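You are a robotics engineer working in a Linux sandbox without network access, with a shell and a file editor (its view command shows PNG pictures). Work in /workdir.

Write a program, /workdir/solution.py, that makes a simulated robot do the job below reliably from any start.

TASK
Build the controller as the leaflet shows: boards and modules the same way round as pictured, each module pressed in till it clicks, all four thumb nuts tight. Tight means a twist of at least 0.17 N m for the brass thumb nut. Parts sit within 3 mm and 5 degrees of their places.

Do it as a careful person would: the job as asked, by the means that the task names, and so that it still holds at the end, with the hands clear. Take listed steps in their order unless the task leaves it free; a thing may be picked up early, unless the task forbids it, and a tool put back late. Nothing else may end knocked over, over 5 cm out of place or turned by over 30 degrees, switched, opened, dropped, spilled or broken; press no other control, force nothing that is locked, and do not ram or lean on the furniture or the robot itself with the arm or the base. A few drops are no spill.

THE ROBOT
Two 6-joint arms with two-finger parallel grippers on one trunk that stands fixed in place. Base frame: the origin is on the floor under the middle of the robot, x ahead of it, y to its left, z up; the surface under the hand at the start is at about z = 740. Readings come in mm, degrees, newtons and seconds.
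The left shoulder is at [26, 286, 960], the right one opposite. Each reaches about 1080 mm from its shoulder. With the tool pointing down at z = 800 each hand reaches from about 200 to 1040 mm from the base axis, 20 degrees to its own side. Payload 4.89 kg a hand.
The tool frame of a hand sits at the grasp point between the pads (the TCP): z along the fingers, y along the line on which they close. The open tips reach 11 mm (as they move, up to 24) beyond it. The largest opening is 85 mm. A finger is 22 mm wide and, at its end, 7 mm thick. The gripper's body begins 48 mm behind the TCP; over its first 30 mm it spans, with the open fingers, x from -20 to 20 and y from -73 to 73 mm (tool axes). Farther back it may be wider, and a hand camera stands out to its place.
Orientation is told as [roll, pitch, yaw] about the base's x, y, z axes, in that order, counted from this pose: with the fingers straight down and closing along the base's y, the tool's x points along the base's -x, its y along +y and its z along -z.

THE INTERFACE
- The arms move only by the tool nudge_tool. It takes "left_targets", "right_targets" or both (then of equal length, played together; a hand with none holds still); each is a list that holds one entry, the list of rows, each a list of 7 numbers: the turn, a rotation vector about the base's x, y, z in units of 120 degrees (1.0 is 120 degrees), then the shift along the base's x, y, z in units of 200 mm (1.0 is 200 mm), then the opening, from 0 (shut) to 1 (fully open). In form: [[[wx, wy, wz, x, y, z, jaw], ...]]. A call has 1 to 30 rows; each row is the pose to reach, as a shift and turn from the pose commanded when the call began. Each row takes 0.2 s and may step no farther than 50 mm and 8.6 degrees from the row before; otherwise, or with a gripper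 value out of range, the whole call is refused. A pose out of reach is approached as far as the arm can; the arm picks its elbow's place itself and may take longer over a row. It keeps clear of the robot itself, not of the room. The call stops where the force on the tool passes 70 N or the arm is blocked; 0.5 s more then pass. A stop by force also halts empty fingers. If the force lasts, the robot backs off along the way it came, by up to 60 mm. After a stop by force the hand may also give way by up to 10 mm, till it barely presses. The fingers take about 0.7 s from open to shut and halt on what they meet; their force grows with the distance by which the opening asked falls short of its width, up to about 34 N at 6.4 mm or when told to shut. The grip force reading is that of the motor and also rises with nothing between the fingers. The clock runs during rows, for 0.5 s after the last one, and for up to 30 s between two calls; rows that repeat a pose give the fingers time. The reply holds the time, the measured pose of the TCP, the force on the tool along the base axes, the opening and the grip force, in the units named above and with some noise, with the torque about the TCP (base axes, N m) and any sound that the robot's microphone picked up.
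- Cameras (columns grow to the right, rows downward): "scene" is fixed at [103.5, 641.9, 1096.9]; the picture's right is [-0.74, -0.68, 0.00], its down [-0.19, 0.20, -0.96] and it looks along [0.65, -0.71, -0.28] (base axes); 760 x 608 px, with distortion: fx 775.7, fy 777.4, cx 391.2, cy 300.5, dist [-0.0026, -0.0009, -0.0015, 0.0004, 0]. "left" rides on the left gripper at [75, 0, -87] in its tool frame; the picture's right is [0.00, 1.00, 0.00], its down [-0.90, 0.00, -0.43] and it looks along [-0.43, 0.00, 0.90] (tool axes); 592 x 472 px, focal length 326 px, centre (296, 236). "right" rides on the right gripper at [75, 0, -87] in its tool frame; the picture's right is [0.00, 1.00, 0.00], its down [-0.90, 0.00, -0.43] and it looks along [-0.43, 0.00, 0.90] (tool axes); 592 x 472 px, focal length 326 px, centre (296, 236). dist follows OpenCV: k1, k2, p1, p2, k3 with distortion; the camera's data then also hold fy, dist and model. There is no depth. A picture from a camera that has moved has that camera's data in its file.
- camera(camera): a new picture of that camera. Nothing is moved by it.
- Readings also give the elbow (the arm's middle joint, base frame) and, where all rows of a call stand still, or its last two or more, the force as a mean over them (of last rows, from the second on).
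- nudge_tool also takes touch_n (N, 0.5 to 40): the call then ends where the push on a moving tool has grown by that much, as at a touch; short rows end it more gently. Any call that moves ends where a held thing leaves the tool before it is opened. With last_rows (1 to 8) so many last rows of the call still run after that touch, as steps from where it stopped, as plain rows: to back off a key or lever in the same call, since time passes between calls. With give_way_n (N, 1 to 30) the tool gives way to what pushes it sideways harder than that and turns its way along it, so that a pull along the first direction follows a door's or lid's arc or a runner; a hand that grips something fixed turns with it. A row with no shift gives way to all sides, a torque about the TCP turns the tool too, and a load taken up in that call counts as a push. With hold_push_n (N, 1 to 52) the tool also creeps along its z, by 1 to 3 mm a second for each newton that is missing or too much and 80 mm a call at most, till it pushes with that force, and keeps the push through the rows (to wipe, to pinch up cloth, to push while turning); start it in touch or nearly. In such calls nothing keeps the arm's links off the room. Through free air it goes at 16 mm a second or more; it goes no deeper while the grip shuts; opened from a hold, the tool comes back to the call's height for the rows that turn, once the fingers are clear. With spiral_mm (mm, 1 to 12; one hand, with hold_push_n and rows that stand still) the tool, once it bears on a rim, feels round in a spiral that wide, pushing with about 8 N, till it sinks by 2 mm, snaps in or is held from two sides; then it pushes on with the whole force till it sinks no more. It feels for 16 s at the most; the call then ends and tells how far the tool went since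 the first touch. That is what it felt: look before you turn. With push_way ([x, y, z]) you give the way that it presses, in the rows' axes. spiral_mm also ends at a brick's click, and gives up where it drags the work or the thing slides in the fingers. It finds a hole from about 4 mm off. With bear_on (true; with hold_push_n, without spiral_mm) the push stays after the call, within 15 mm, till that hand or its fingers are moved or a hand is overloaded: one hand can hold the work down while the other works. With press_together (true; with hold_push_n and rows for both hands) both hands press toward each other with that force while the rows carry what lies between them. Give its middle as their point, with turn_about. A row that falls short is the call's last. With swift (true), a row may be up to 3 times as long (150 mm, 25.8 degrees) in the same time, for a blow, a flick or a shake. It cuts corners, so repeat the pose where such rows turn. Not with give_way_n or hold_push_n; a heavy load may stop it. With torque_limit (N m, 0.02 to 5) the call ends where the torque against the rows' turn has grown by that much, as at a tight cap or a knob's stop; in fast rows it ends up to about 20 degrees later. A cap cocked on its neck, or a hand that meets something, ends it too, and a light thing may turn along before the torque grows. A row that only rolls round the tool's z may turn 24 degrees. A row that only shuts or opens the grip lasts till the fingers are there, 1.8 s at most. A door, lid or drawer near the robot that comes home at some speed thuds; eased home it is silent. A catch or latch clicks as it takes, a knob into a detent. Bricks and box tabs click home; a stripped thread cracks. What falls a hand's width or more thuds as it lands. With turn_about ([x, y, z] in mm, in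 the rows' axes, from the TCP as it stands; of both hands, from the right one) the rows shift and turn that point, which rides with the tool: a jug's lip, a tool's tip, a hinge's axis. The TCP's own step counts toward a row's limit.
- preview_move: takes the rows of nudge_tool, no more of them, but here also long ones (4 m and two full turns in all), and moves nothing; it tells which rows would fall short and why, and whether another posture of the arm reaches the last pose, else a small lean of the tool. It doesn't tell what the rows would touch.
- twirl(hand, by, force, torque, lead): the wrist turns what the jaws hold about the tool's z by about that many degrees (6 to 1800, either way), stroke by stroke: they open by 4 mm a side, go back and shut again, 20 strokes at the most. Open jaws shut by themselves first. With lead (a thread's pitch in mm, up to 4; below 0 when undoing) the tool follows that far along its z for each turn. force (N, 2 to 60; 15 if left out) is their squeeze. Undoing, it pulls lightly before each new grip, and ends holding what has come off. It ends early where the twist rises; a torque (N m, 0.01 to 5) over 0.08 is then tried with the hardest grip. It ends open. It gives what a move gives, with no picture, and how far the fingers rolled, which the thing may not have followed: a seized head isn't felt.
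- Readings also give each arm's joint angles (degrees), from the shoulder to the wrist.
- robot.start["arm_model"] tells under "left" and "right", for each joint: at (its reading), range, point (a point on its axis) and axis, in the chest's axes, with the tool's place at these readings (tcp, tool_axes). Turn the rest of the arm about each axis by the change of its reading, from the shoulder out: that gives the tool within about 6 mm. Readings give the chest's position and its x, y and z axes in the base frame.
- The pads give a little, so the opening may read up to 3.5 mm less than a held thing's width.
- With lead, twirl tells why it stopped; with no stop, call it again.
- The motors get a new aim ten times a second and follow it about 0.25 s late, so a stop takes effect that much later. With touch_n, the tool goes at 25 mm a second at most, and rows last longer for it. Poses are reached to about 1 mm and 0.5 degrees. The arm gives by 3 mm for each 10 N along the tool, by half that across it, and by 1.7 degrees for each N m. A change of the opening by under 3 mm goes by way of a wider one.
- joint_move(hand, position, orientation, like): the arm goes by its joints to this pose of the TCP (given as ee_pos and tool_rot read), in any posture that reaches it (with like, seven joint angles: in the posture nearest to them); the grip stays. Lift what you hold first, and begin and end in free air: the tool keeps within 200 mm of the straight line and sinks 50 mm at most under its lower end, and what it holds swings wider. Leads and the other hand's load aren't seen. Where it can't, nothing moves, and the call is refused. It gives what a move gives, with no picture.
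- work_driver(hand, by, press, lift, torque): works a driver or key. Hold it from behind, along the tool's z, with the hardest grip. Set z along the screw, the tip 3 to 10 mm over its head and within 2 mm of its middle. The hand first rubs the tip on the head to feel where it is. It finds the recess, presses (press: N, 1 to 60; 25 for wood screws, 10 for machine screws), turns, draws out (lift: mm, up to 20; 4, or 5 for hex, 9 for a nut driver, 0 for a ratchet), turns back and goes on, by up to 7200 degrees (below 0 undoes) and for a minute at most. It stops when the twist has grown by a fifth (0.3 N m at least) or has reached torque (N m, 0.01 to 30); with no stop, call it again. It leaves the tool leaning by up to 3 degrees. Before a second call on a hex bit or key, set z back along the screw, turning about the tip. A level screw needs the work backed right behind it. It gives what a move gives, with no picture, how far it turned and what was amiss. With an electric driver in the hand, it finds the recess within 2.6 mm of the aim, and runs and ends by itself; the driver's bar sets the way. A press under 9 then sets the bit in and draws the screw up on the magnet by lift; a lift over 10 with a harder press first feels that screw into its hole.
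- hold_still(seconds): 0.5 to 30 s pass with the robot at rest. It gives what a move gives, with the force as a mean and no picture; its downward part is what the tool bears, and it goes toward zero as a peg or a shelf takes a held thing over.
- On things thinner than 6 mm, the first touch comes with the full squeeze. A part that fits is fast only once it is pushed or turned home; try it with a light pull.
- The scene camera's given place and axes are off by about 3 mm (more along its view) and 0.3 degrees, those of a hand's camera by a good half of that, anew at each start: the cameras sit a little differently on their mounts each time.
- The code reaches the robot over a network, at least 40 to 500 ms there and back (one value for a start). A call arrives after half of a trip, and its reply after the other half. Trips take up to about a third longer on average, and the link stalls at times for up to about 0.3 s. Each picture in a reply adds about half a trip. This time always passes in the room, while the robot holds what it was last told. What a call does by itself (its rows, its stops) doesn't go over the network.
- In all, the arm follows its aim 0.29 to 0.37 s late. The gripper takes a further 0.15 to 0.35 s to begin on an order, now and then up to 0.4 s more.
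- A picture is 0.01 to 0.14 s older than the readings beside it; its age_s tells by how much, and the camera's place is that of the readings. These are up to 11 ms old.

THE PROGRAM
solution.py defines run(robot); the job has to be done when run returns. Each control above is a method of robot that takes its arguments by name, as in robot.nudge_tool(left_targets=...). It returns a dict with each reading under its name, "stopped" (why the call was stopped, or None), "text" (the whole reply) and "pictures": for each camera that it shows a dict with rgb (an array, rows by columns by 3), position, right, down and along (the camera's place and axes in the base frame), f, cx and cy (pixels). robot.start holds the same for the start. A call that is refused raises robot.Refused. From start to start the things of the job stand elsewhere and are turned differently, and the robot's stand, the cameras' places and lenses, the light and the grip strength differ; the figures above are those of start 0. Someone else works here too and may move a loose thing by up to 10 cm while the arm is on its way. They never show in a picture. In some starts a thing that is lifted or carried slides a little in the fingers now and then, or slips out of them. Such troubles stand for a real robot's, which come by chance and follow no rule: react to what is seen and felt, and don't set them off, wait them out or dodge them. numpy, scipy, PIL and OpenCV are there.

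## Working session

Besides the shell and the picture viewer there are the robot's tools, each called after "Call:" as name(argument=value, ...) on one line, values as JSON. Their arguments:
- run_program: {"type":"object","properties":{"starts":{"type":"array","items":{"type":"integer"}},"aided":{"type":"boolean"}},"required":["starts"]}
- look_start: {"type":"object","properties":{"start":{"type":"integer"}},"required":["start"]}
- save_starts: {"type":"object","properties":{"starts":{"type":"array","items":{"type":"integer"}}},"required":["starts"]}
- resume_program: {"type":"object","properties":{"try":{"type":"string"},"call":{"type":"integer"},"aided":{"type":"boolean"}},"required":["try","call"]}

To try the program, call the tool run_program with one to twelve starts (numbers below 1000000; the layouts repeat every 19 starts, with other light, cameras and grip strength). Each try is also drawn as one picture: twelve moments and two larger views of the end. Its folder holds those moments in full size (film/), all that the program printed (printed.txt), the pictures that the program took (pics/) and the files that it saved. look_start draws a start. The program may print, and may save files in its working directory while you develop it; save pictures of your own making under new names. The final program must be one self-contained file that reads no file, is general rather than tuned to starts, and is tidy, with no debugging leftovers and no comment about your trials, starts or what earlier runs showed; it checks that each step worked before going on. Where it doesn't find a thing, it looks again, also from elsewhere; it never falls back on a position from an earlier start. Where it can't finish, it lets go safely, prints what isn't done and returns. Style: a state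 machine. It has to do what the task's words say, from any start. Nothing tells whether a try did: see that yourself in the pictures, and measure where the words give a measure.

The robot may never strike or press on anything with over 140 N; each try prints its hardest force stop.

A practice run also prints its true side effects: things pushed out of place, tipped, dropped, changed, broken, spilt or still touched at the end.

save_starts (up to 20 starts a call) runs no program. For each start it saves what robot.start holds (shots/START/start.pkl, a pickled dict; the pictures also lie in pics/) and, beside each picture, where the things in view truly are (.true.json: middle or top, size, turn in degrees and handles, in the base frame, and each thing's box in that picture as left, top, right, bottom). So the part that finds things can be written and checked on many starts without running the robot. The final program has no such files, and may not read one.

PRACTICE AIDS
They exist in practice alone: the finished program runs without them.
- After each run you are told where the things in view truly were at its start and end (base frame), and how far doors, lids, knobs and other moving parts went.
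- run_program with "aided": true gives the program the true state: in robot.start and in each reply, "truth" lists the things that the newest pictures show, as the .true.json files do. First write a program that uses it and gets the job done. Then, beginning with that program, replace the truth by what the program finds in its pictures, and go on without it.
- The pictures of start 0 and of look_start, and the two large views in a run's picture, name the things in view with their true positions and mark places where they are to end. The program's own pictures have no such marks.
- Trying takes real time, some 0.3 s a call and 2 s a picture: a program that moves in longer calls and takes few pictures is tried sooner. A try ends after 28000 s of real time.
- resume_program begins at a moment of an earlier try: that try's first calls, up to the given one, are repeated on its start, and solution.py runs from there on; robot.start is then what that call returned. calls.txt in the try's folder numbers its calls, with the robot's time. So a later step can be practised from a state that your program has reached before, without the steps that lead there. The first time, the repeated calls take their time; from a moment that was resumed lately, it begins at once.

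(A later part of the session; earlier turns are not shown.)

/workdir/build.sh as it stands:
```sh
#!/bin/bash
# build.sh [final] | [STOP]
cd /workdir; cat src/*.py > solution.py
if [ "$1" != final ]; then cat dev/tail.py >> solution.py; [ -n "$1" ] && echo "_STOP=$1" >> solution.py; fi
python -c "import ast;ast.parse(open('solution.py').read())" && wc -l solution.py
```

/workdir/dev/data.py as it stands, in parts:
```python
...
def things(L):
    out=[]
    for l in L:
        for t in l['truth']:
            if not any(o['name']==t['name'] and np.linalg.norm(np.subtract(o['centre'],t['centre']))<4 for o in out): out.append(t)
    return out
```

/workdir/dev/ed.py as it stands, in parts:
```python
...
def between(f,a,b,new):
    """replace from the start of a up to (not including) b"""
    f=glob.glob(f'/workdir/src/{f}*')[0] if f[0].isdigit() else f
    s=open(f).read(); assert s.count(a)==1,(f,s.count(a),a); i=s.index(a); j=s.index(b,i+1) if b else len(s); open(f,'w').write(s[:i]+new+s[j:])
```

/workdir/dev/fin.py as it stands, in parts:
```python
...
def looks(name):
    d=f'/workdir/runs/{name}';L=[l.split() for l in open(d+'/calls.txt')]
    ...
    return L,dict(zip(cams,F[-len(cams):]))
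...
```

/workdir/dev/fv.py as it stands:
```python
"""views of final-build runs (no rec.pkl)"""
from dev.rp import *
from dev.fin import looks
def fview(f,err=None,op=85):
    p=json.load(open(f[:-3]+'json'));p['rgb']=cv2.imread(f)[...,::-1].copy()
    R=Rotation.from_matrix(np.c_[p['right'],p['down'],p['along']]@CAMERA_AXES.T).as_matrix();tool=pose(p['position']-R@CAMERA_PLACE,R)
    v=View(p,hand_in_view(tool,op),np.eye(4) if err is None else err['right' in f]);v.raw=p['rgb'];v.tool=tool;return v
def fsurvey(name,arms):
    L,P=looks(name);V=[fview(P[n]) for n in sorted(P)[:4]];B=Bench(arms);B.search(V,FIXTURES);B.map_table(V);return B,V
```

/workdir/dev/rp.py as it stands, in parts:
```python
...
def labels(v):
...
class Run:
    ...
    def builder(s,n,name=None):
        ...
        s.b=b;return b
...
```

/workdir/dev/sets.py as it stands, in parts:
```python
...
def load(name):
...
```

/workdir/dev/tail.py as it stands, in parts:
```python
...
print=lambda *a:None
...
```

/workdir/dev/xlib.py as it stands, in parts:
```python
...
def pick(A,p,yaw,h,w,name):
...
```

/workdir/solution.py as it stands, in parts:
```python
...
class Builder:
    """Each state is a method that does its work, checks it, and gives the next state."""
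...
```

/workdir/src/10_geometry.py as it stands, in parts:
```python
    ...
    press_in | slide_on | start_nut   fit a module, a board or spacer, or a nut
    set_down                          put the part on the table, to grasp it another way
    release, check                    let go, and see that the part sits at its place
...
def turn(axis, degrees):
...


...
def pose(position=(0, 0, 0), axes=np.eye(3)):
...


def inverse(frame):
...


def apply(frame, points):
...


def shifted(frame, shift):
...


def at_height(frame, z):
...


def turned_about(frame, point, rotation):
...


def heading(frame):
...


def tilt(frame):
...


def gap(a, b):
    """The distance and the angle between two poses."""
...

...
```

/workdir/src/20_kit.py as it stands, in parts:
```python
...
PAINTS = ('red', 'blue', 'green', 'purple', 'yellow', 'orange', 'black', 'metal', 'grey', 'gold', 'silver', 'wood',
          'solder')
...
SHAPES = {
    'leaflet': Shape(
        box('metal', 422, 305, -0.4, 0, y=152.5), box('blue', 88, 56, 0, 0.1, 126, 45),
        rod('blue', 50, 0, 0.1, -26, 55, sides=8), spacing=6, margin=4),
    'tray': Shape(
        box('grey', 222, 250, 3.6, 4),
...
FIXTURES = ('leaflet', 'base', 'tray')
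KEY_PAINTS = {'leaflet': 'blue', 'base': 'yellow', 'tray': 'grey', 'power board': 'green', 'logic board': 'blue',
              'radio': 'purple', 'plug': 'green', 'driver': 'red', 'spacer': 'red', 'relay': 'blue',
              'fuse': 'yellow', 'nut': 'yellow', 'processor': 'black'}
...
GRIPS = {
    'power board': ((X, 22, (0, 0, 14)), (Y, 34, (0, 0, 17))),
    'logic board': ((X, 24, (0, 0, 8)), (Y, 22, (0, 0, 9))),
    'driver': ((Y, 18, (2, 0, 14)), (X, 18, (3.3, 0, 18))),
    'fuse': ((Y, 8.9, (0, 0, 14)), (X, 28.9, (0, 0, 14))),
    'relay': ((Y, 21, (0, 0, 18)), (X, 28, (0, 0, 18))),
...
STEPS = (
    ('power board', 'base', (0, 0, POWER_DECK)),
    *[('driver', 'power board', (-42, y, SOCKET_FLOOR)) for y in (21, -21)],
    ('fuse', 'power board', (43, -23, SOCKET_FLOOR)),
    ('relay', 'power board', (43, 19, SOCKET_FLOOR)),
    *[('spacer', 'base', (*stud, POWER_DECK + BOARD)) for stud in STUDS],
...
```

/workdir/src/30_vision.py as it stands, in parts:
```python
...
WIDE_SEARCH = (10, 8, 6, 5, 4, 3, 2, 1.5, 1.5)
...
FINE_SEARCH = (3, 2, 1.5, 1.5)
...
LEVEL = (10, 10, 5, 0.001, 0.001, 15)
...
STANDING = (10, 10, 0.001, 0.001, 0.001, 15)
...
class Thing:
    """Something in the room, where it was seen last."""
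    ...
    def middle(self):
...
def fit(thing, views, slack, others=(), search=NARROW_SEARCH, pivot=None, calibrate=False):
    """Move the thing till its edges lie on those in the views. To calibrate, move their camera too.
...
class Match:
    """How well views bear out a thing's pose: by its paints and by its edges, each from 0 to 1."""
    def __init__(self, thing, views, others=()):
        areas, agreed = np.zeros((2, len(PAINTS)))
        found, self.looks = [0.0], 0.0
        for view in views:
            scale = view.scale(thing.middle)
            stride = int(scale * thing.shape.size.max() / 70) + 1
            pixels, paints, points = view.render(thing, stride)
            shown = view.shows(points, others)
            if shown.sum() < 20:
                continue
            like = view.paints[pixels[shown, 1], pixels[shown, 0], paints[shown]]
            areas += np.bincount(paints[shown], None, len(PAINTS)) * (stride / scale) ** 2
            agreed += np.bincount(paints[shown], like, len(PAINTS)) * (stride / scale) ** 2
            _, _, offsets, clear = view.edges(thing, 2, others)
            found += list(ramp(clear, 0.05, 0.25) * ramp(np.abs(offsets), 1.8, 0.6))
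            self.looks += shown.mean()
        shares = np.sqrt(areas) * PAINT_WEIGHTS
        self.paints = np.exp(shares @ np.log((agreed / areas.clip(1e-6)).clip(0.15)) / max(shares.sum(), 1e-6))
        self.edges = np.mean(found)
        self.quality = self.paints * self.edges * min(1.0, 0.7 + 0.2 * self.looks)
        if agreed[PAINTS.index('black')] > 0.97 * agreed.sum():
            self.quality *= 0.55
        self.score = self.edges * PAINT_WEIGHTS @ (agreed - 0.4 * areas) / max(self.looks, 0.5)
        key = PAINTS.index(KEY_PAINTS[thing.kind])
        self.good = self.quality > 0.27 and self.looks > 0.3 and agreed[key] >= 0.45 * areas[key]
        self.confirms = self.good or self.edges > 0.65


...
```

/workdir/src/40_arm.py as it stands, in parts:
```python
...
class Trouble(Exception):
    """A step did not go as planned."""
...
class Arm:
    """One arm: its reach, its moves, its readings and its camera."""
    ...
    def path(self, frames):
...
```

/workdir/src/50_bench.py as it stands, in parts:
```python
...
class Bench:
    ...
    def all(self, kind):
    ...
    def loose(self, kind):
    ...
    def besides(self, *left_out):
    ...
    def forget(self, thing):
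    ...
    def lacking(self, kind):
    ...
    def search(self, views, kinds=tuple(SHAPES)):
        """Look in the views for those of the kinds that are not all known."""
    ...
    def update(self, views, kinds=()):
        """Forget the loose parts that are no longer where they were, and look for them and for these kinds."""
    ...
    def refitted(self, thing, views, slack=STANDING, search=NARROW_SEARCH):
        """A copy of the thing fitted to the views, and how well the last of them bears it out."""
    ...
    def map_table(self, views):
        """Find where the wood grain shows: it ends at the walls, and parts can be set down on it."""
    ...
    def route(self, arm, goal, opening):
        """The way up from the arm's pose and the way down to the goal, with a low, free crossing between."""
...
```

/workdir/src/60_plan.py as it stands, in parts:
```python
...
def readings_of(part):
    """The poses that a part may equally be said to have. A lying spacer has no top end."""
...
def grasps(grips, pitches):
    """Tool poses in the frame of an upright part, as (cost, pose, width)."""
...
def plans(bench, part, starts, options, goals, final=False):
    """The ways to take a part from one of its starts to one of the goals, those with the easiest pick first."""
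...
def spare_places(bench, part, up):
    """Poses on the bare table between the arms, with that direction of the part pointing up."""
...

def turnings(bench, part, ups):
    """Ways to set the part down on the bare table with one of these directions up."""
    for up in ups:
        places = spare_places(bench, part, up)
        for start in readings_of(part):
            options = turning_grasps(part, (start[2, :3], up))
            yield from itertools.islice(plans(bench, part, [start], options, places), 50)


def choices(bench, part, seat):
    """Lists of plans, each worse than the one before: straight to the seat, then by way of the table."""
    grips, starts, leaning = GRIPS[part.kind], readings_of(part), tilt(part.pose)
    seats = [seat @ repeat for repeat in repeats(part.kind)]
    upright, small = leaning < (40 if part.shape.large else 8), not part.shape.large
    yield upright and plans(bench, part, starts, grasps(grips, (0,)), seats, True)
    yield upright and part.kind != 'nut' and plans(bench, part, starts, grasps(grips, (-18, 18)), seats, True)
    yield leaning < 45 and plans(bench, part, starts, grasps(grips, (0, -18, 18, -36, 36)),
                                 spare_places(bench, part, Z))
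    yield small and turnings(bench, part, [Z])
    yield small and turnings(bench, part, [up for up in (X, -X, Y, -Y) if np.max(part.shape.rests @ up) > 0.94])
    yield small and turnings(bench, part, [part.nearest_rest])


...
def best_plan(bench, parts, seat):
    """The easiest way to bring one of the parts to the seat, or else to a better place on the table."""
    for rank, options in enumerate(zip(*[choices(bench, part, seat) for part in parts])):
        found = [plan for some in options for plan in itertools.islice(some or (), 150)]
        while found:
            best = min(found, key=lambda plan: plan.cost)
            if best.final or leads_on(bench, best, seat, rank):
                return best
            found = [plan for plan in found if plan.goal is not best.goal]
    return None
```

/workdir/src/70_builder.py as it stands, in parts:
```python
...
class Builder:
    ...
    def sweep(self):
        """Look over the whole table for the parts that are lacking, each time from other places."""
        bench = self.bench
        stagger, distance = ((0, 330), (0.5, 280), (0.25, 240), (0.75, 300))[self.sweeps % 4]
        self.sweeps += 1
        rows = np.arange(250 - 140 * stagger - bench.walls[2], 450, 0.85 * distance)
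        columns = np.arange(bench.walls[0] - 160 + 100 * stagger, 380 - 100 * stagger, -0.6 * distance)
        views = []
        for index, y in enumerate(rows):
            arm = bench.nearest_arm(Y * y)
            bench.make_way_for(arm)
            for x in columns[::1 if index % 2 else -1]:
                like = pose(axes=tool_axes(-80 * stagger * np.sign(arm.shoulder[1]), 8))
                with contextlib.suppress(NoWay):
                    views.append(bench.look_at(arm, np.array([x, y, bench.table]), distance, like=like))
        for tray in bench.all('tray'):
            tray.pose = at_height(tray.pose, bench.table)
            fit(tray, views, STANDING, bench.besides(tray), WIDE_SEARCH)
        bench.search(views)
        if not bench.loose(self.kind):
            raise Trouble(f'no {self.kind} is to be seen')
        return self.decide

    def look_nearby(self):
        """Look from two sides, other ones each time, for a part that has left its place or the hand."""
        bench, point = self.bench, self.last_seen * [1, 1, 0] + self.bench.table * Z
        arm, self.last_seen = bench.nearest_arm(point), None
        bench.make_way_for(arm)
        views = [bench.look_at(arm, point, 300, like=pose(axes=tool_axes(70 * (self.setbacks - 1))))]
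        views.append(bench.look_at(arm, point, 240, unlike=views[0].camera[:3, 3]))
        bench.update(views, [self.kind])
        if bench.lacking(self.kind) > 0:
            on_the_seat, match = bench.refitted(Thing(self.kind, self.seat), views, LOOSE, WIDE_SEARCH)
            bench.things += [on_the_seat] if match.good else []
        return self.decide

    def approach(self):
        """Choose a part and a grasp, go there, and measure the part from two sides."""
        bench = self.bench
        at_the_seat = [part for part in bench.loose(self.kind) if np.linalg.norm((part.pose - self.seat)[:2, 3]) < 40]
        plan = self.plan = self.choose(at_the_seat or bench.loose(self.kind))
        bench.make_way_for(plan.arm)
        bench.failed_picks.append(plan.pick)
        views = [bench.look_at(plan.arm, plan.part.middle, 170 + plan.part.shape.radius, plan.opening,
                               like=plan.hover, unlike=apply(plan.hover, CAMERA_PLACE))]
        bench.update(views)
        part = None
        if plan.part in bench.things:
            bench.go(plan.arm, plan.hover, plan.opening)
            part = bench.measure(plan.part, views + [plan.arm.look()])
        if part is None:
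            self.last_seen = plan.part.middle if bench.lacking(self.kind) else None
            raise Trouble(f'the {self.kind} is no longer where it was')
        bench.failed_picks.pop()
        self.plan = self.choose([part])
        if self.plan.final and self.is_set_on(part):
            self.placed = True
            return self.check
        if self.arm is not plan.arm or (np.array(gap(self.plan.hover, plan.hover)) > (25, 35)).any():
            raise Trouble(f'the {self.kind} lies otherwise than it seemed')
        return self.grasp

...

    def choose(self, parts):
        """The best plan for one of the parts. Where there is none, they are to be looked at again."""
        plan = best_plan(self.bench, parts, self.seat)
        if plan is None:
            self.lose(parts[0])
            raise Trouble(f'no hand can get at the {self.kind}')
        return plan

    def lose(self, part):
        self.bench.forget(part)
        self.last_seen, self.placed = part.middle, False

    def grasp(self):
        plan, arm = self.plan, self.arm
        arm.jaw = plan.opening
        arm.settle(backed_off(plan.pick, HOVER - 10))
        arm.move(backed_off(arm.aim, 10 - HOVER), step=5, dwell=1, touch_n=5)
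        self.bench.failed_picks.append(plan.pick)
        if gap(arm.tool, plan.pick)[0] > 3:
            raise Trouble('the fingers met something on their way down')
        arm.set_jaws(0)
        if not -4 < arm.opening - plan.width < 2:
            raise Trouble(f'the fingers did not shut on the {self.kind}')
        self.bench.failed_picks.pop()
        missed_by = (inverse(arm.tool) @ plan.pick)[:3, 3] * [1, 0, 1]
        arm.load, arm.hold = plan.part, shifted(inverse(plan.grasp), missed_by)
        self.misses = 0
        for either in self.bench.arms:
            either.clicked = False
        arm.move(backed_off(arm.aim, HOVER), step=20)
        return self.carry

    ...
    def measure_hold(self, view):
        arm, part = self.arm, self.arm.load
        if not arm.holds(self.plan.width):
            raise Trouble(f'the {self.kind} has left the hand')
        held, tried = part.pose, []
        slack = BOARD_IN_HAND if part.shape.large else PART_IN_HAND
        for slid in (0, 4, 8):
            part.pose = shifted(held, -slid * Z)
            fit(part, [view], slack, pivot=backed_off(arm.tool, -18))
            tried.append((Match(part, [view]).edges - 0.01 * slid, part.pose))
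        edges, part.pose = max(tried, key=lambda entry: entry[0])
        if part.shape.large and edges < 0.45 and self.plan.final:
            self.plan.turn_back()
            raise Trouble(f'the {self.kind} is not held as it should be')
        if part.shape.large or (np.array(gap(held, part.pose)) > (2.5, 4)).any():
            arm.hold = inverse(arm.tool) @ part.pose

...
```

```bash
cd /workdir && export OMP_NUM_THREADS=1 && cat > dev/benches.py <<'E'
"""rebuild the bench of each layout from the pictures of runs 021/022"""
from dev.fv import *
import os,multiprocessing as mp
def one(d):
    name=os.path.basename(d);r=Run('019_start2001');arms=[Arm(r,'left'),Arm(r,'right')]
    B,V0=fsurvey(name,arms);L,P=looks(name);N=sorted(P);err=[np.eye(4),np.eye(4)];base=B.all('base')[0]
    for k in (4,10):
        V=[fview(P[n],err) for n in N[k:k+6]];fit(base,V,LEVEL,search=(16,12,10));fit(base,V,LEVEL,search=WIDE_SEARCH,calibrate=True);base.pose=at_height(base.pose,740);fit(base,V,STANDING,search=FINE_SEARCH,calibrate=True)
    n=len(np.arange(250-B.walls[2],450,.85*330))*len(np.arange(B.walls[0]-160,380,-.6*330))
    V=[fview(P[k],err) for k in N[16:16+n]]
    for tray in B.all('tray'): tray.pose=at_height(tray.pose,740);fit(tray,V,STANDING,B.besides(tray),WIDE_SEARCH)
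    lf=B.all('leaflet')[0];s,_=B.refitted(lf,V,LEVEL,WIDE_SEARCH);B.search(V)
    msg=f'{name} {lf.pose[:3,3].round(1)} h{heading(lf.pose):.1f} e{Match(lf,V).edges:.2f} -> {s.pose[:3,3].round(1)} h{heading(s.pose):.1f} e{Match(s,V).edges:.2f} l{Match(s,V).looks:.1f} lack {[k for k in SHAPES if B.lacking(k)]}'
    return msg,(name,[(t.kind,t.pose) for t in B.things],s.pose,B.walls,B.bare)
if __name__=='__main__':
    R=mp.Pool(2).map(one,sorted(glob.glob('/workdir/runs/02[12]_*'))+['020_start3008'],1)
    for m,_ in R: print(m)
    pickle.dump([x for _,x in R],open('dev/benches.pkl','wb'))
E
time python -m dev.benches
```

```text
multiprocessing.pool.RemoteTraceback: 
"""
Traceback (most recent call last):
  File "/workdir/dev/benches.py", line 12, in one
    lf=B.all('leaflet')[0];s,_=B.refitted(lf,V,LEVEL,WIDE_SEARCH);B.search(V)
       ~~~~~~~~~~~~~~~~^^^
IndexError: list index out of range
"""

The above exception was the direct cause of the following exception:

Traceback (most recent call last):
  File "/workdir/dev/benches.py", line 16, in <module>
    R=mp.Pool(2).map(one,sorted(glob.glob('/workdir/runs/02[12]_*'))+['020_start3008'],1)
IndexError: list index out of range

real	5m39.410s
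user	10m58.241s
sys	0m2.129s
```

```bash
cd /workdir && export OMP_NUM_THREADS=1 && python - <<'E'
from dev.ed import *
between('dev/fv.py',"def fsurvey",None,'''def fsurvey(name,arms):
    L,P=looks(name);B=Bench(arms);V=[]
    for k in (0,4,8):
        V+=[fview(P[n]) for n in sorted(P)[k:k+4]];B.search(V,FIXTURES)
        if B.all('base') and B.all('leaflet'): break
    B.map_table(V);return B,V
''')
sub('dev/benches.py',"N=sorted(P);err","N=sorted(P)[len(V0)-4:];err")
sub('dev/benches.py',"    for k in (4,10):","    if not B.all('leaflet'): return name+' NO LEAFLET',None\n    for k in (4,10):")
sub('dev/benches.py',"msg=f'{name} ","msg=f'{name[-4:]} v{len(V0)} ")
E
time python -m dev.benches
```

```text
3012 v4 [846.1  32.5 743.4] h-89.6 e0.33 -> [847.1  37.2 746.1] h-89.3 e0.76 l1.0 lack []
3013 v12 [856.1  35.1 742.5] h-90.0 e0.39 -> [853.1  36.9 745.2] h-89.7 e0.82 l2.0 lack []
3014 v4 [793.5   0.3 743.7] h-89.2 e0.44 -> [791.2   0.3 745.8] h-88.9 e0.87 l1.8 lack []
3015 v4 [850.9  39.3 740.6] h-89.6 e0.55 -> [847.9  40.2 745.8] h-90.2 e0.71 l1.0 lack []
3016 v4 [822.    2.7 743.9] h-89.4 e0.47 -> [820.    3.1 745.2] h-89.5 e0.85 l2.2 lack []
3017 v4 [898.8  26.  743.8] h-88.8 e0.22 -> [894.2  28.7 744.8] h-88.6 e0.78 l1.1 lack []
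3018 v4 [843.7  79.8 742.2] h-90.2 e0.51 -> [841.1  79.2 746.5] h-90.4 e0.87 l1.3 lack []
3019 v4 [837.7  69.  747.5] h-92.1 e0.53 -> [838.   73.2 746.9] h-92.0 e0.88 l1.3 lack []
3020 v4 [875.6  17.8 749.2] h-86.2 e0.27 -> [881.5  21.5 746.1] h-86.4 e0.78 l1.8 lack []
3021 v4 [846.7  32.3 743.7] h-90.2 e0.60 -> [846.3  30.9 747. ] h-90.2 e0.80 l1.0 lack []
3022 v4 [831.1  59.3 742.9] h-90.9 e0.55 -> [828.6  58.4 746.6] h-90.9 e0.91 l1.6 lack []
3023 v4 [848.   75.2 745. ] h-90.7 e0.74 -> [847.1  78.2 746.2] h-90.7 e0.88 l1.8 lack []
3024 v4 [788.7  -8.4 745.6] h-89.5 e0.29 -> [790.8  -8.2 745.7] h-89.4 e0.92 l1.8 lack []
3025 v4 [957.4  81.8 741.1] h-89.2 e0.69 -> [954.7  83.1 744.1] h-89.3 e0.81 l0.8 lack []
3026 v4 [952.1  99.2 745.1] h-90.1 e0.53 -> [951.5 101.3 744.3] h-90.8 e0.71 l0.9 lack []
3027 v4 [893.1  59.8 746.5] h-89.3 e0.54 -> [893.4  64.4 745.3] h-89.5 e0.85 l1.4 lack []
3028 v4 [927.8 110.8 744.8] h-88.3 e0.42 -> [926.1 113.  744.7] h-88.3 e0.81 l1.0 lack []
3029 v4 [853.4  63.5 742.1] h-89.5 e0.45 -> [850.5  61.2 745.9] h-89.4 e0.85 l1.6 lack []
3030 v4 [904.4  11.1 740.9] h-89.5 e0.52 -> [902.1   9.9 745.9] h-89.8 e0.81 l0.9 lack []
3008 v4 [894.2  63.3 743.7] h-89.7 e0.68 -> [893.1  63.6 745.2] h-89.4 e0.77 l1.4 lack []
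real	5m54.249s
user	11m32.600s
sys	0m1.999s
```

```bash
cd /workdir && export OMP_NUM_THREADS=1 && cat > dev/tplan.py <<'E'
"""plan all steps on each layout with measuring errors (mode e) or with each part moved by up to 100 mm (mode m)"""
from dev.rp import *
import multiprocessing as mp,collections
BN=pickle.load(open('dev/benches.pkl','rb'))[:19];R=Run('019_start2001')
def make(i,rng,k=1):
    name,T,leaf,walls,bare=BN[i];B=Bench([Arm(R,'left'),Arm(R,'right')]);B.things=[Thing(kd,p.copy()) for kd,p in T];B.walls=walls+k*rng.uniform(-6,3,3);B.bare=bare
    for t in B.things:
        if t.kind=='leaflet': t.pose=shifted(leaf,k*rng.uniform(-5,5,3)*[1,1,0])
        elif not t.shape.large: t.pose=shifted(turned_about(t.pose,t.middle,turn(Z,k*rng.normal(0,2))),k*rng.normal(0,1,3)*[1,1,0])
    B.fitted=B.all('base');return B
def displace(B,t,rng):
    cloud=B.cloud(t)[:,:2]
    for _ in range(50):
        a=rng.uniform(0,360);p=shifted(turned_about(t.pose,t.middle,turn(Z,rng.uniform(-40,40))),turn(Z,a)@X*rng.uniform(30,100));m=apply(p,t.shape.middle)
        lf=apply(inverse(pose(B.all('leaflet')[0].pose[:3,3],turn(Z,heading(B.all('leaflet')[0].pose)))),m)
        if np.linalg.norm(cloud-m[:2],axis=1).min()>t.shape.radius+10 and m[0]<B.walls[0]-60 and -m[1]<B.walls[2]-60 and not(abs(lf[0])<240 and lf[1]>-30) and m[0]>300:
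            t.pose=p;t.pose=shifted(p,Z*(740-t.bottom));return
def one(job):
    i,seed,mode=job;rng=np.random.default_rng(seed*100+i);B=make(i,rng,1 if mode=='e' else .3);out=[];n=0
    for kind,sup,place in STEPS:
        seat=B.all(sup)[0].pose@pose(place);parts=B.loose(kind)
        if mode=='m' and not parts[0].shape.large: displace(B,parts[0],rng);n+=1
        p=best_plan(B,parts,seat);t=p.part if p else parts[0]
        if not p: out.append((BN[i][0][-4:],kind,tuple(int(x) for x in t.middle[:2].round(-1 if mode=='e' else 0))))
        elif B.route(p.arm,p.hover,p.opening) is None: out.append((BN[i][0][-4:],kind,'route',tuple(int(x) for x in t.middle[:2].round(-1))))
        t.pose=seat;B.fitted.append(t)
    return out,n
if __name__=='__main__':
    X_=mp.Pool(2).map(one,[(i,s,sys.argv[1]) for s in range(int(sys.argv[2])) for i in range(19)],1)
    C=collections.Counter(sum([x[0] for x in X_],[]));print(len(X_),sum(x[1] for x in X_),sum(C.values()),dict(C))
E
time python -m dev.tplan e 4
cat > /tmp/t10.py <<'E'
import sys;sys.path.insert(0,'/workdir')
from dev.fv import *
L,P=looks('021_start3013');V=[fview(P[n]) for n in sorted(P)[:12]];BN=pickle.load(open('dev/benches.pkl','rb'));lf=Thing('leaflet',BN[1][2])
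to=SRC['try_out']
def to2(t,v,*a):
    g=gap(t.pose,lf.pose);to(t,v,*a);print('  ',V.index(v),np.round(g),np.round(gap(t.pose,lf.pose)),fm(t.match))
SRC['try_out']=to2
B=Bench([]);B.search(V[:4],['leaflet']);print(B.things,[fm(Match(lf,[v])) for v in V[:4]])
cv2.imwrite('v/l3013.png',np.hstack([V[0].raw,V[1].raw,labels(V[1]).astype(np.uint8)])[...,::-1])
E
python /tmp/t10.py
```

```text
Still running in the background as job /tmp/bash_jobs.1000/a2268d99a525 (pid 8014).
```

View /workdir/v/l3013.png

```text
The path /workdir/v/l3013.png does not exist. Please provide a valid path.
```

```bash
cat /tmp/bash_jobs.1000/a2268d99a525/stdout | cut -c1-900 | head -30; cat /tmp/bash_jobs.1000/a2268d99a525/stderr | tail -5
```

```text
76 0 5 {('3017', 'nut', (750, -320)): 3, ('3027', 'relay', (940, -200)): 1, ('3017', 'nut', (760, -320)): 1}
   1 [316.  50.] [315.  54.] (0.58,0.24,looks 1.27,q 0.13,s 1216,False)
   1 [10.  0.] [4. 0.] (0.59,0.67,looks 1.71,q 0.40,s 12223,False)
   1 [214.  50.] [240.  50.] (0.47,0.22,looks 1.55,q 0.10,s 3142,False)
   3 [12.  5.] [4. 0.] (0.59,0.67,looks 1.71,q 0.40,s 12224,False)
   1 [79.  5.] [68.  1.] (0.36,0.34,looks 1.19,q 0.11,s 3712,False)
   0 [317.  40.] [315.  40.] (0.31,0.13,looks 1.34,q 0.04,s 312,False)
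   0 [137.  15.] [143.  20.] (0.33,0.22,looks 1.20,q 0.07,s 1393,False)
   1 [397.  40.] [394.  40.] (0.28,0.15,looks 1.59,q 0.04,s -386,False)
   0 [168.  10.] [164.   0.] (0.42,0.33,looks 1.63,q 0.14,s 5562,False)
   1 [228.  25.] [178.  32.] (0.44,0.19,looks 1.41,q 0.08,s 3370,False)
   1 [182.  25.] [176.  27.] (0.38,0.27,looks 1.81,q 0.10,s 3438,False)
   3 [54. 10.] [68.  0.] (0.36,0.36,looks 1.84,q 0.13,s 4541,False)
   0 [295.  60.] [284.  65.] (0.61,0.25,looks 1.44,q 0.15,s 1311,False)
   0 [370.  15.] [366.  19.] (0.48,0.25,looks 0.98,q 0.11,s 892,False)
   0 [15.  5.] [4. 0.] (0.59,0.66,looks 1.71,q 0.39,s 12150,False)
   0 [231.  50.] [218.  53.] (0.30,0.14,looks 1.28,q 0.04,s 104,False)
   0 [79. 60.] [94. 60.] (0.34,0.23,looks 1.69,q 0.08,s 1372,False)
[] ['(0.47,0.57,looks 0.33,q 0.20,s 4109,False)', '(0.64,0.42,looks 0.86,q 0.23,s 8270,False)', '(0.73,0.62,looks 0.04,q 0.32,s 1024,False)', '(0.58,0.46,looks 0.51,q 0.21,s 8803,False)']

real	10m6.759s
user	19m57.252s
sys	0m4.954s
```

View /workdir/v/l3013.png

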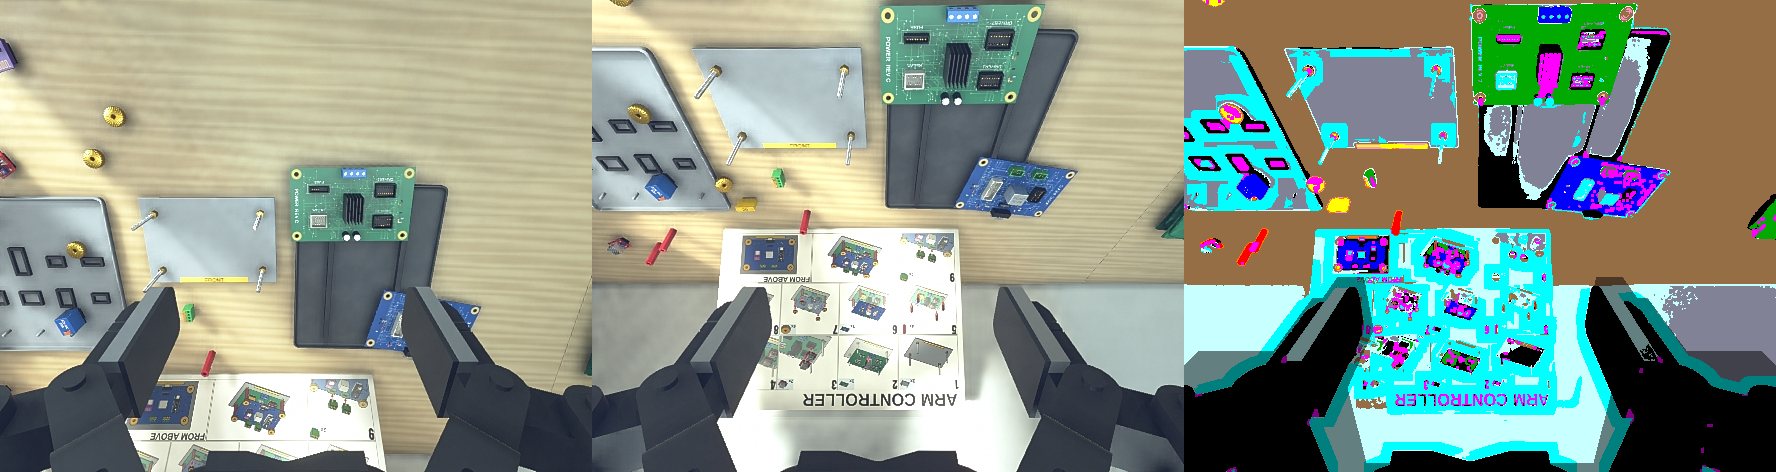

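```bash
cd /workdir && export OMP_NUM_THREADS=1 && python - <<'E'
from dev.ed import *
sub('30',"""        key = PAINTS.index(KEY_PAINTS[thing.kind])
        self.good = self.quality > 0.27 and self.looks > 0.3 and agreed[key] >= 0.45 * areas[key]
""","""        # Sunlight can bleach most of the leaflet's print.
        key, least = PAINTS.index(KEY_PAINTS[thing.kind]), 0.2 if thing.kind == 'leaflet' else 0.45
        self.good = self.quality > 0.27 and self.looks > 0.3 and agreed[key] >= least * areas[key]
""")
sub('70',"""            fit(tray, views, STANDING, bench.besides(tray), WIDE_SEARCH)
""","""            fit(tray, views, STANDING, bench.besides(tray), WIDE_SEARCH)
        for leaflet in bench.all('leaflet'):
            fit(leaflet, views, LEVEL, bench.besides(leaflet), WIDE_SEARCH)
""")
sub('60',"""    yield leaning < 45 and plans(bench, part, starts, grasps(grips, (0, -18, 18, -36, 36)),
                                 spare_places(bench, part, Z))
""","""    yield leaning < 45 and plans(bench, part, starts, grasps(grips, range(-36, 37, 6)), spare_places(bench, part, Z))
""")
E
cat > /tmp/t11.py <<'E'
import sys;sys.path.insert(0,'/workdir')
from dev.tplan import *
B=make(5,np.random.default_rng(0),0);n=min(B.all('nut'),key=lambda t:np.linalg.norm(t.middle[:2]-[750,-320]));print(fmt(n),round(n.bottom,1),apply(inverse(B.all('tray')[0].pose),n.middle).round(1),[fmt(t) for t in B.besides(n) if np.linalg.norm(t.middle-n.middle)<80])
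for name in ('016_start15','019_start2010'):
    r=Run(name)
    for m,nm,blob in r.d['snaps']:
        if nm=='grasp':
            b=r.builder(m,nm);p=b.plan
            if np.linalg.norm(p.part.middle-n.middle)<15: print(name,fmt(p.part),p.final,p.pick[:3,2].round(2),round(p.cost,1))
for s in range(8):
    B=make(15,np.random.default_rng(s),1.5);pb=B.all('power board')[0];pb.pose=B.fitted[0].pose@pose((0,0,15));t0=time.time();p=best_plan(B,B.loose('relay'),pb.pose@pose(STEPS[4][2]));print(p and (round(180-tilt(p.pick)),round(p.cost,1)),round(time.time()-t0,1),end='; ')
E
python /tmp/t11.py
```

```text
nut [ 754.8 -320.9  745. ] h6 t6 738.0 [121.8  26.6   5. ] ['nut [ 696.9 -279.   751.9] h2 t2']
016_start15 nut [ 754.9 -319.8  749. ] h17 t33 False [ 0.09  0.33 -0.94] 11.6
019_start2010 nut [ 754.3 -320.9  748.8] h12 t34 False [ 0.07  0.32 -0.94] 11.8
(25, np.float64(14.0)) 0.8; (25, np.float64(12.4)) 0.9; (6, np.float64(12.9)) 0.9; (31, np.float64(14.5)) 0.7; (6, np.float64(12.6)) 0.9; None 1.2; (25, np.float64(14.1)) 0.8; None 1.3; 
```

```bash
cd /workdir && export OMP_NUM_THREADS=1 && python - <<'E'
from dev.ed import *
sub('60',"""    yield leaning < 45 and plans(bench, part, starts, grasps(grips, range(-36, 37, 6)), spare_places(bench, part, Z))
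""","""    yield shiftings(bench, part)
""")
sub('60',"""    grips, starts, leaning = GRIPS[part.kind], readings_of(part), tilt(part.pose)
""","""    grips, starts = GRIPS[part.kind], readings_of(part)
""")
sub('60',"upright, small = leaning < (40","upright, small = tilt(part.pose) < (40")
sub('60',"def turnings(bench, part, ups):",'''def shiftings(bench, part):
    """Ways to stand the part on the bare table, if it is more or less upright."""
    if tilt(part.pose) < 45:
        options = grasps(GRIPS[part.kind], range(-36, 37, 6))
        yield from plans(bench, part, readings_of(part), options, spare_places(bench, part, Z))


def turnings(bench, part, ups):''')
sub('60',"""            found = [plan for plan in found if plan.goal is not best.goal]
    return None
""",'''            found = [plan for plan in found if plan.goal is not best.goal]
    return None


def plan_aside(bench, part):
    """The easiest way to get a part out of the way."""
    return min(itertools.islice(shiftings(bench, part), 150), key=lambda plan: plan.cost, default=None)


def clearing_plan(bench, parts, seat):
    """A way to set aside a loose neighbour that keeps the hands from these parts."""
    for other in bench.besides(*bench.fitted, *bench.all(parts[0].kind)):
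        if not other.shape.large and min(np.linalg.norm(other.middle - part.middle) for part in parts) < 100:
            bench.forget(other)
            freed = best_plan(bench, parts, seat)
            bench.things.append(other)
            plan = freed and plan_aside(bench, other)
            if plan:
                return plan
    return None
''')
between('70',"    def choose(self, parts):","    def lose(self",'''    def choose(self, parts):
        """The best plan for one of the parts. Where there is none, look again, and then clear the way."""
        if parts[0].kind != self.kind:
            plan = plan_aside(self.bench, parts[0])
        else:
            plan = best_plan(self.bench, parts, self.seat)
            if plan is None and self.setbacks > 1:
                plan = clearing_plan(self.bench, parts, self.seat)
        if plan is None:
            self.lose(parts[0])
            raise Trouble(f'no hand can get at the {parts[0].kind}')
        return plan

''')
sub('70',"""if bench.lacking(self.kind) else None
            raise Trouble(f'the {self.kind} is no longer""","""if bench.lacking(plan.part.kind) else None
            raise Trouble(f'the {plan.part.kind} is no longer""")
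sub('70',"the {self.kind} lies otherwise","the {part.kind} lies otherwise")
sub('70',"did not shut on the {self.kind}","did not shut on the {plan.part.kind}")
sub('70',"the {self.kind} has left the hand","the {part.kind} has left the hand")
sub('70',"bench.update(views, [self.kind])","bench.update(views, [self.kind, self.plan.part.kind] if self.plan else [self.kind])")
sub('10',"put the part on the table, to grasp it another way","put a part on the table, to grasp it anew or to clear the way")
sub('dev/tplan.py',"p=best_plan(B,parts,seat);t=p.part if p else parts[0]","""p=best_plan(B,parts,seat)
        if not p:
            c=clearing_plan(B,parts,seat)
            if c: c.part.pose=c.goal;p=best_plan(B,parts,seat);out.append('cleared')
        t=p.part if p else parts[0]""")
E
sed -i 's/p=best_plan(B,B.loose(.relay.),pb.pose@pose(STEPS\[4\]\[2\]));print(p and (/a=(B,B.loose("relay"),pb.pose@pose(STEPS[4][2]));p=best_plan(*a) or clearing_plan(*a);print(p and (p.part.kind,/; s/range(8)/range(16)/' /tmp/t11.py; python /tmp/t11.py | tail -1 | sed 's/np.float64//g'; echo; (time python -m dev.tplan m 2) 2>&1 | cut -c1-1500
```

```text
('relay', 25, (14.0)) 0.7; ('relay', 25, (12.4)) 0.7; ('relay', 6, (12.9)) 0.6; ('relay', 31, (14.5)) 0.6; ('relay', 6, (12.6)) 0.8; ('spacer', 0, (8.1)) 4.0; ('relay', 25, (14.1)) 0.7; ('spacer', 0, (8.0)) 4.2; ('relay', 6, (11.9)) 0.8; ('relay', 25, (12.4)) 0.8; ('relay', 31, (14.9)) 0.7; ('relay', 31, (15.5)) 0.6; ('relay', 31, (15.1)) 0.6; ('spacer', 0, (8.2)) 3.1; ('relay', 19, (11.9)) 0.8; ('relay', 6, (12.7)) 0.6; 
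38 608 6 {('3018', 'driver', (584, -502)): 1, ('3026', 'plug', (878, 60)): 1, ('3019', 'processor', (896, -203)): 1, ('3025', 'fuse', (1049, -207)): 1, ('3025', 'processor', (1067, -244)): 1, ('3030', 'nut', (1024, -260)): 1}

real	5m49.641s
user	11m14.761s
sys	0m3.978s
```

```bash
cd /workdir && ./build.sh final && cat >> solution.py <<'E'


_sweep, _choose = Builder.sweep, Builder.choose
def sweep(self):
    state = _sweep(self)
    for leaflet in self.bench.all('leaflet'):
        leaflet.pose = shifted(leaflet.pose, -10 * Y)
    return state
def choose(self, parts):
    plan = _choose(self, parts)
    if not plan.final: print('step', self.kind, 'moves', plan.part.kind, plan.part.middle.round(), 'to', plan.goal[:3, 3].round())
    return plan
Builder.sweep, Builder.choose = sweep, choose
STEPS_ALL = STEPS
_init = Builder.__init__
def init(self, robot):
    _init(self, robot)
    self.steps = self.steps[:9]
Builder.__init__ = init
E
```

```text
1824 solution.py
```

Call:
run_program(starts=[3027], aided=true)

```text
start 3027: the program ran to its end; ended at 528 s after 347 calls; force stops 0; side effects: none; picture: runs/023_start3027/film.png
truly, at the start (base frame, mm): controller base middle [543.0, 84.0, 775.0], turned -178.0 degrees; power board middle [575.0, 292.0, 765.0], turned -156.0 degrees; logic board middle [778.0, 138.0, 759.0], turned -115.0 degrees; long red spacer middle [907.0, -239.0, 763.0], turned -117.0 degrees; long red spacer middle [857.0, -319.0, 763.0], turned -163.0 degrees; long red spacer middle [943.0, -288.0, 763.0], turned 152.0 degrees; long red spacer middle [673.0, 58.0, 763.0], turned -53.0 degrees; motor driver module middle [626.0, -119.0, 757.0], turned -127.0 degrees; motor driver module middle [657.0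, -228.0, 757.0], turned -122.0 degrees; plug-in relay middle [939.0, -196.0, 758.0], turned 116.0 degrees; blade fuse middle [509.0, -259.0, 754.0], turned 34.0 degrees; processor module middle [533.0, -302.0, 750.0], turned -84.0 degrees; radio module middle [699.0, -64.0, 750.0], turned -88.0 degrees; terminal plug middle [603.0, -22.0, 752.0], turned 178.0 degrees; terminal plug middle [726.0, -195.0, 756.0], turned -54.0 degrees; brass thumb nut middle [806.0, -45.0, 746.0], turned 34.0 degrees
truly, at the end (base frame, mm): controller base middle [543.0, 83.0, 775.0], turned -178.0 degrees; power board middle [543.0, 83.0, 771.0], turned -178.0 degrees; logic board middle [778.0, 138.0, 759.0], turned -115.0 degrees; long red spacer middle [613.0, 127.0, 780.0], turned 179.0 degrees; long red spacer middle [472.0, 39.0, 780.0], turned 158.0 degrees; long red spacer middle [469.0, 124.0, 780.0], turned -176.0 degrees; long red spacer middle [616.0, 43.0, 780.0], turned -67.0 degrees; motor driver module middle [586.0, 63.0, 772.0], turned -178.0 degrees; motor driver module middle [585.0, 105.0, 772.0], turned -179.0 degrees; plug-in relay middle [501.0, 63.0, 777.0], turned -179.0 degrees; blade fuse middle [500.0, 105.0, 773.0], turned -179.0 degrees; processor module middle [533.0, -302.0, 750.0], turned -84.0 degrees; radio module middle [699.0, -64.0, 750.0], turned -88.0 degrees; terminal plug middle [603.0, -22.0, 752.0], turned 178.0 degrees; terminal plug middle [726.0, -195.0, 756.0], turned -54.0 degrees; brass thumb nut middle [806.0, -45.0, 746.0], turned 34.0 degrees
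step relay moves relay [ 940. -197.  758.] to [470. -60. 740.]
step relay moves relay [ 940. -197.  758.] to [470. -60. 740.]
Setback in approach: the spacer lies otherwise than it seemed
Setback in slide_on: the spacer did not go down the studs
Setback in approach: the spacer lies otherwise than it seemed
The controller is built.
```

```bash
cd /workdir && sed -i 's/self.steps = self.steps\[:9\]/self.steps = [self.steps[0], self.steps[4], self.steps[5]]/' solution.py && cat >> solution.py <<'E'
_best = best_plan
def best_plan(bench, parts, seat):
    if parts[0].kind == 'relay' and any(np.linalg.norm(s.middle - parts[0].middle) < 60 for s in bench.all('spacer')):
        return None
    return _best(bench, parts, seat)
E
```

```text
(no output)
```

Call:
run_program(starts=[3027], aided=true)

```text
start 3027: the program ran to its end; ended at 297 s after 192 calls; force stops 0; side effects: none; picture: runs/024_start3027/film.png
truly, at the start (base frame, mm): controller base middle [543.0, 84.0, 775.0], turned -178.0 degrees; power board middle [575.0, 292.0, 765.0], turned -156.0 degrees; logic board middle [778.0, 138.0, 759.0], turned -115.0 degrees; long red spacer middle [907.0, -239.0, 763.0], turned -117.0 degrees; long red spacer middle [857.0, -319.0, 763.0], turned -163.0 degrees; long red spacer middle [943.0, -288.0, 763.0], turned 152.0 degrees; long red spacer middle [673.0, 58.0, 763.0], turned -53.0 degrees; motor driver module middle [626.0, -119.0, 757.0], turned -127.0 degrees; motor driver module middle [657.0, -228.0, 757.0], turned -122.0 degrees; plug-in relay middle [939.0, -196.0, 758.0], turned 116.0 degrees; blade fuse middle [509.0, -259.0, 754.0], turned 34.0 degrees; processor module middle [533.0, -302.0, 750.0], turned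 -84.0 degrees; radio module middle [699.0, -64.0, 750.0], turned -88.0 degrees; terminal plug middle [603.0, -22.0, 752.0], turned 178.0 degrees; terminal plug middle [726.0, -195.0, 756.0], turned -54.0 degrees; brass thumb nut middle [806.0, -45.0, 746.0], turned 34.0 degrees
truly, at the end (base frame, mm): controller base middle [542.0, 84.0, 775.0], turned -178.0 degrees; power board middle [542.0, 83.0, 771.0], turned -178.0 degrees; logic board middle [778.0, 138.0, 759.0], turned -115.0 degrees; long red spacer middle [616.0, 43.0, 780.0], turned -179.0 degrees; long red spacer middle [857.0, -319.0, 763.0], turned -163.0 degrees; long red spacer middle [943.0, -288.0, 763.0], turned 152.0 degrees; long red spacer middle [673.0, 58.0, 763.0], turned -53.0 degrees; motor driver module middle [626.0, -119.0, 757.0], turned -127.0 degrees; motor driver module middle [657.0, -228.0, 757.0], turned -122.0 degrees; plug-in relay middle [499.0, 63.0, 777.0], turned -178.0 degrees; blade fuse middle [509.0, -259.0, 754.0], turned 34.0 degrees; processor module middle [533.0, -302.0, 750.0], turned -84.0 degrees; radio module middle [699.0, -64.0, 750.0], turned -88.0 degrees; terminal plug middle [603.0, -22.0, 752.0], turned 178.0 degrees; terminal plug middle [726.0, -195.0, 756.0], turned -54.0 degrees; brass thumb nut middle [806.0, -45.0, 746.0], turned 34.0 degrees
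Setback in approach: no hand can get at the relay
Setback in approach: no hand can get at the relay
step relay moves spacer [ 908. -239.  763.] to [470. -60. 740.]
step relay moves spacer [ 908. -239.  763.] to [470. -60. 740.]
step relay moves relay [ 940. -196.  758.] to [380. -60. 740.]
step relay moves relay [ 940. -196.  758.] to [380. -60. 740.]
The controller is built.
```

```bash
cd /workdir && ./build.sh final && cp solution.py dev/final_v4.py && awk 'length>120' solution.py | wc -l; tail -4 solution.py; grep -n -i "truth\|open(\|pickle\|debug\|trial\|imwrite\|TODO\|_best\|STEPS_ALL" solution.py; python - <<'E'
import ast,re
s=open('/workdir/solution.py').read();t=ast.parse(s)
names=[n.name for n in ast.walk(t) if isinstance(n,(ast.FunctionDef,ast.ClassDef))]+[x.id for n in t.body if isinstance(n,ast.Assign) for x in ast.walk(n.targets[0]) if isinstance(x,ast.Name)]
print([n for n in names if len(re.findall(r'\b'+n+r'\b',s))<2])
E
OMP_NUM_THREADS=1 python /tmp/t10.py | tail -1 | cut -c1-60
```

```text
1824 solution.py
0

def run(robot):
    cv2.setNumThreads(1)
    Builder(robot).run()
[]
[<Thing object at 0x7f93badd3770>] ['(0.47,0.57,looks 0.33,q
```

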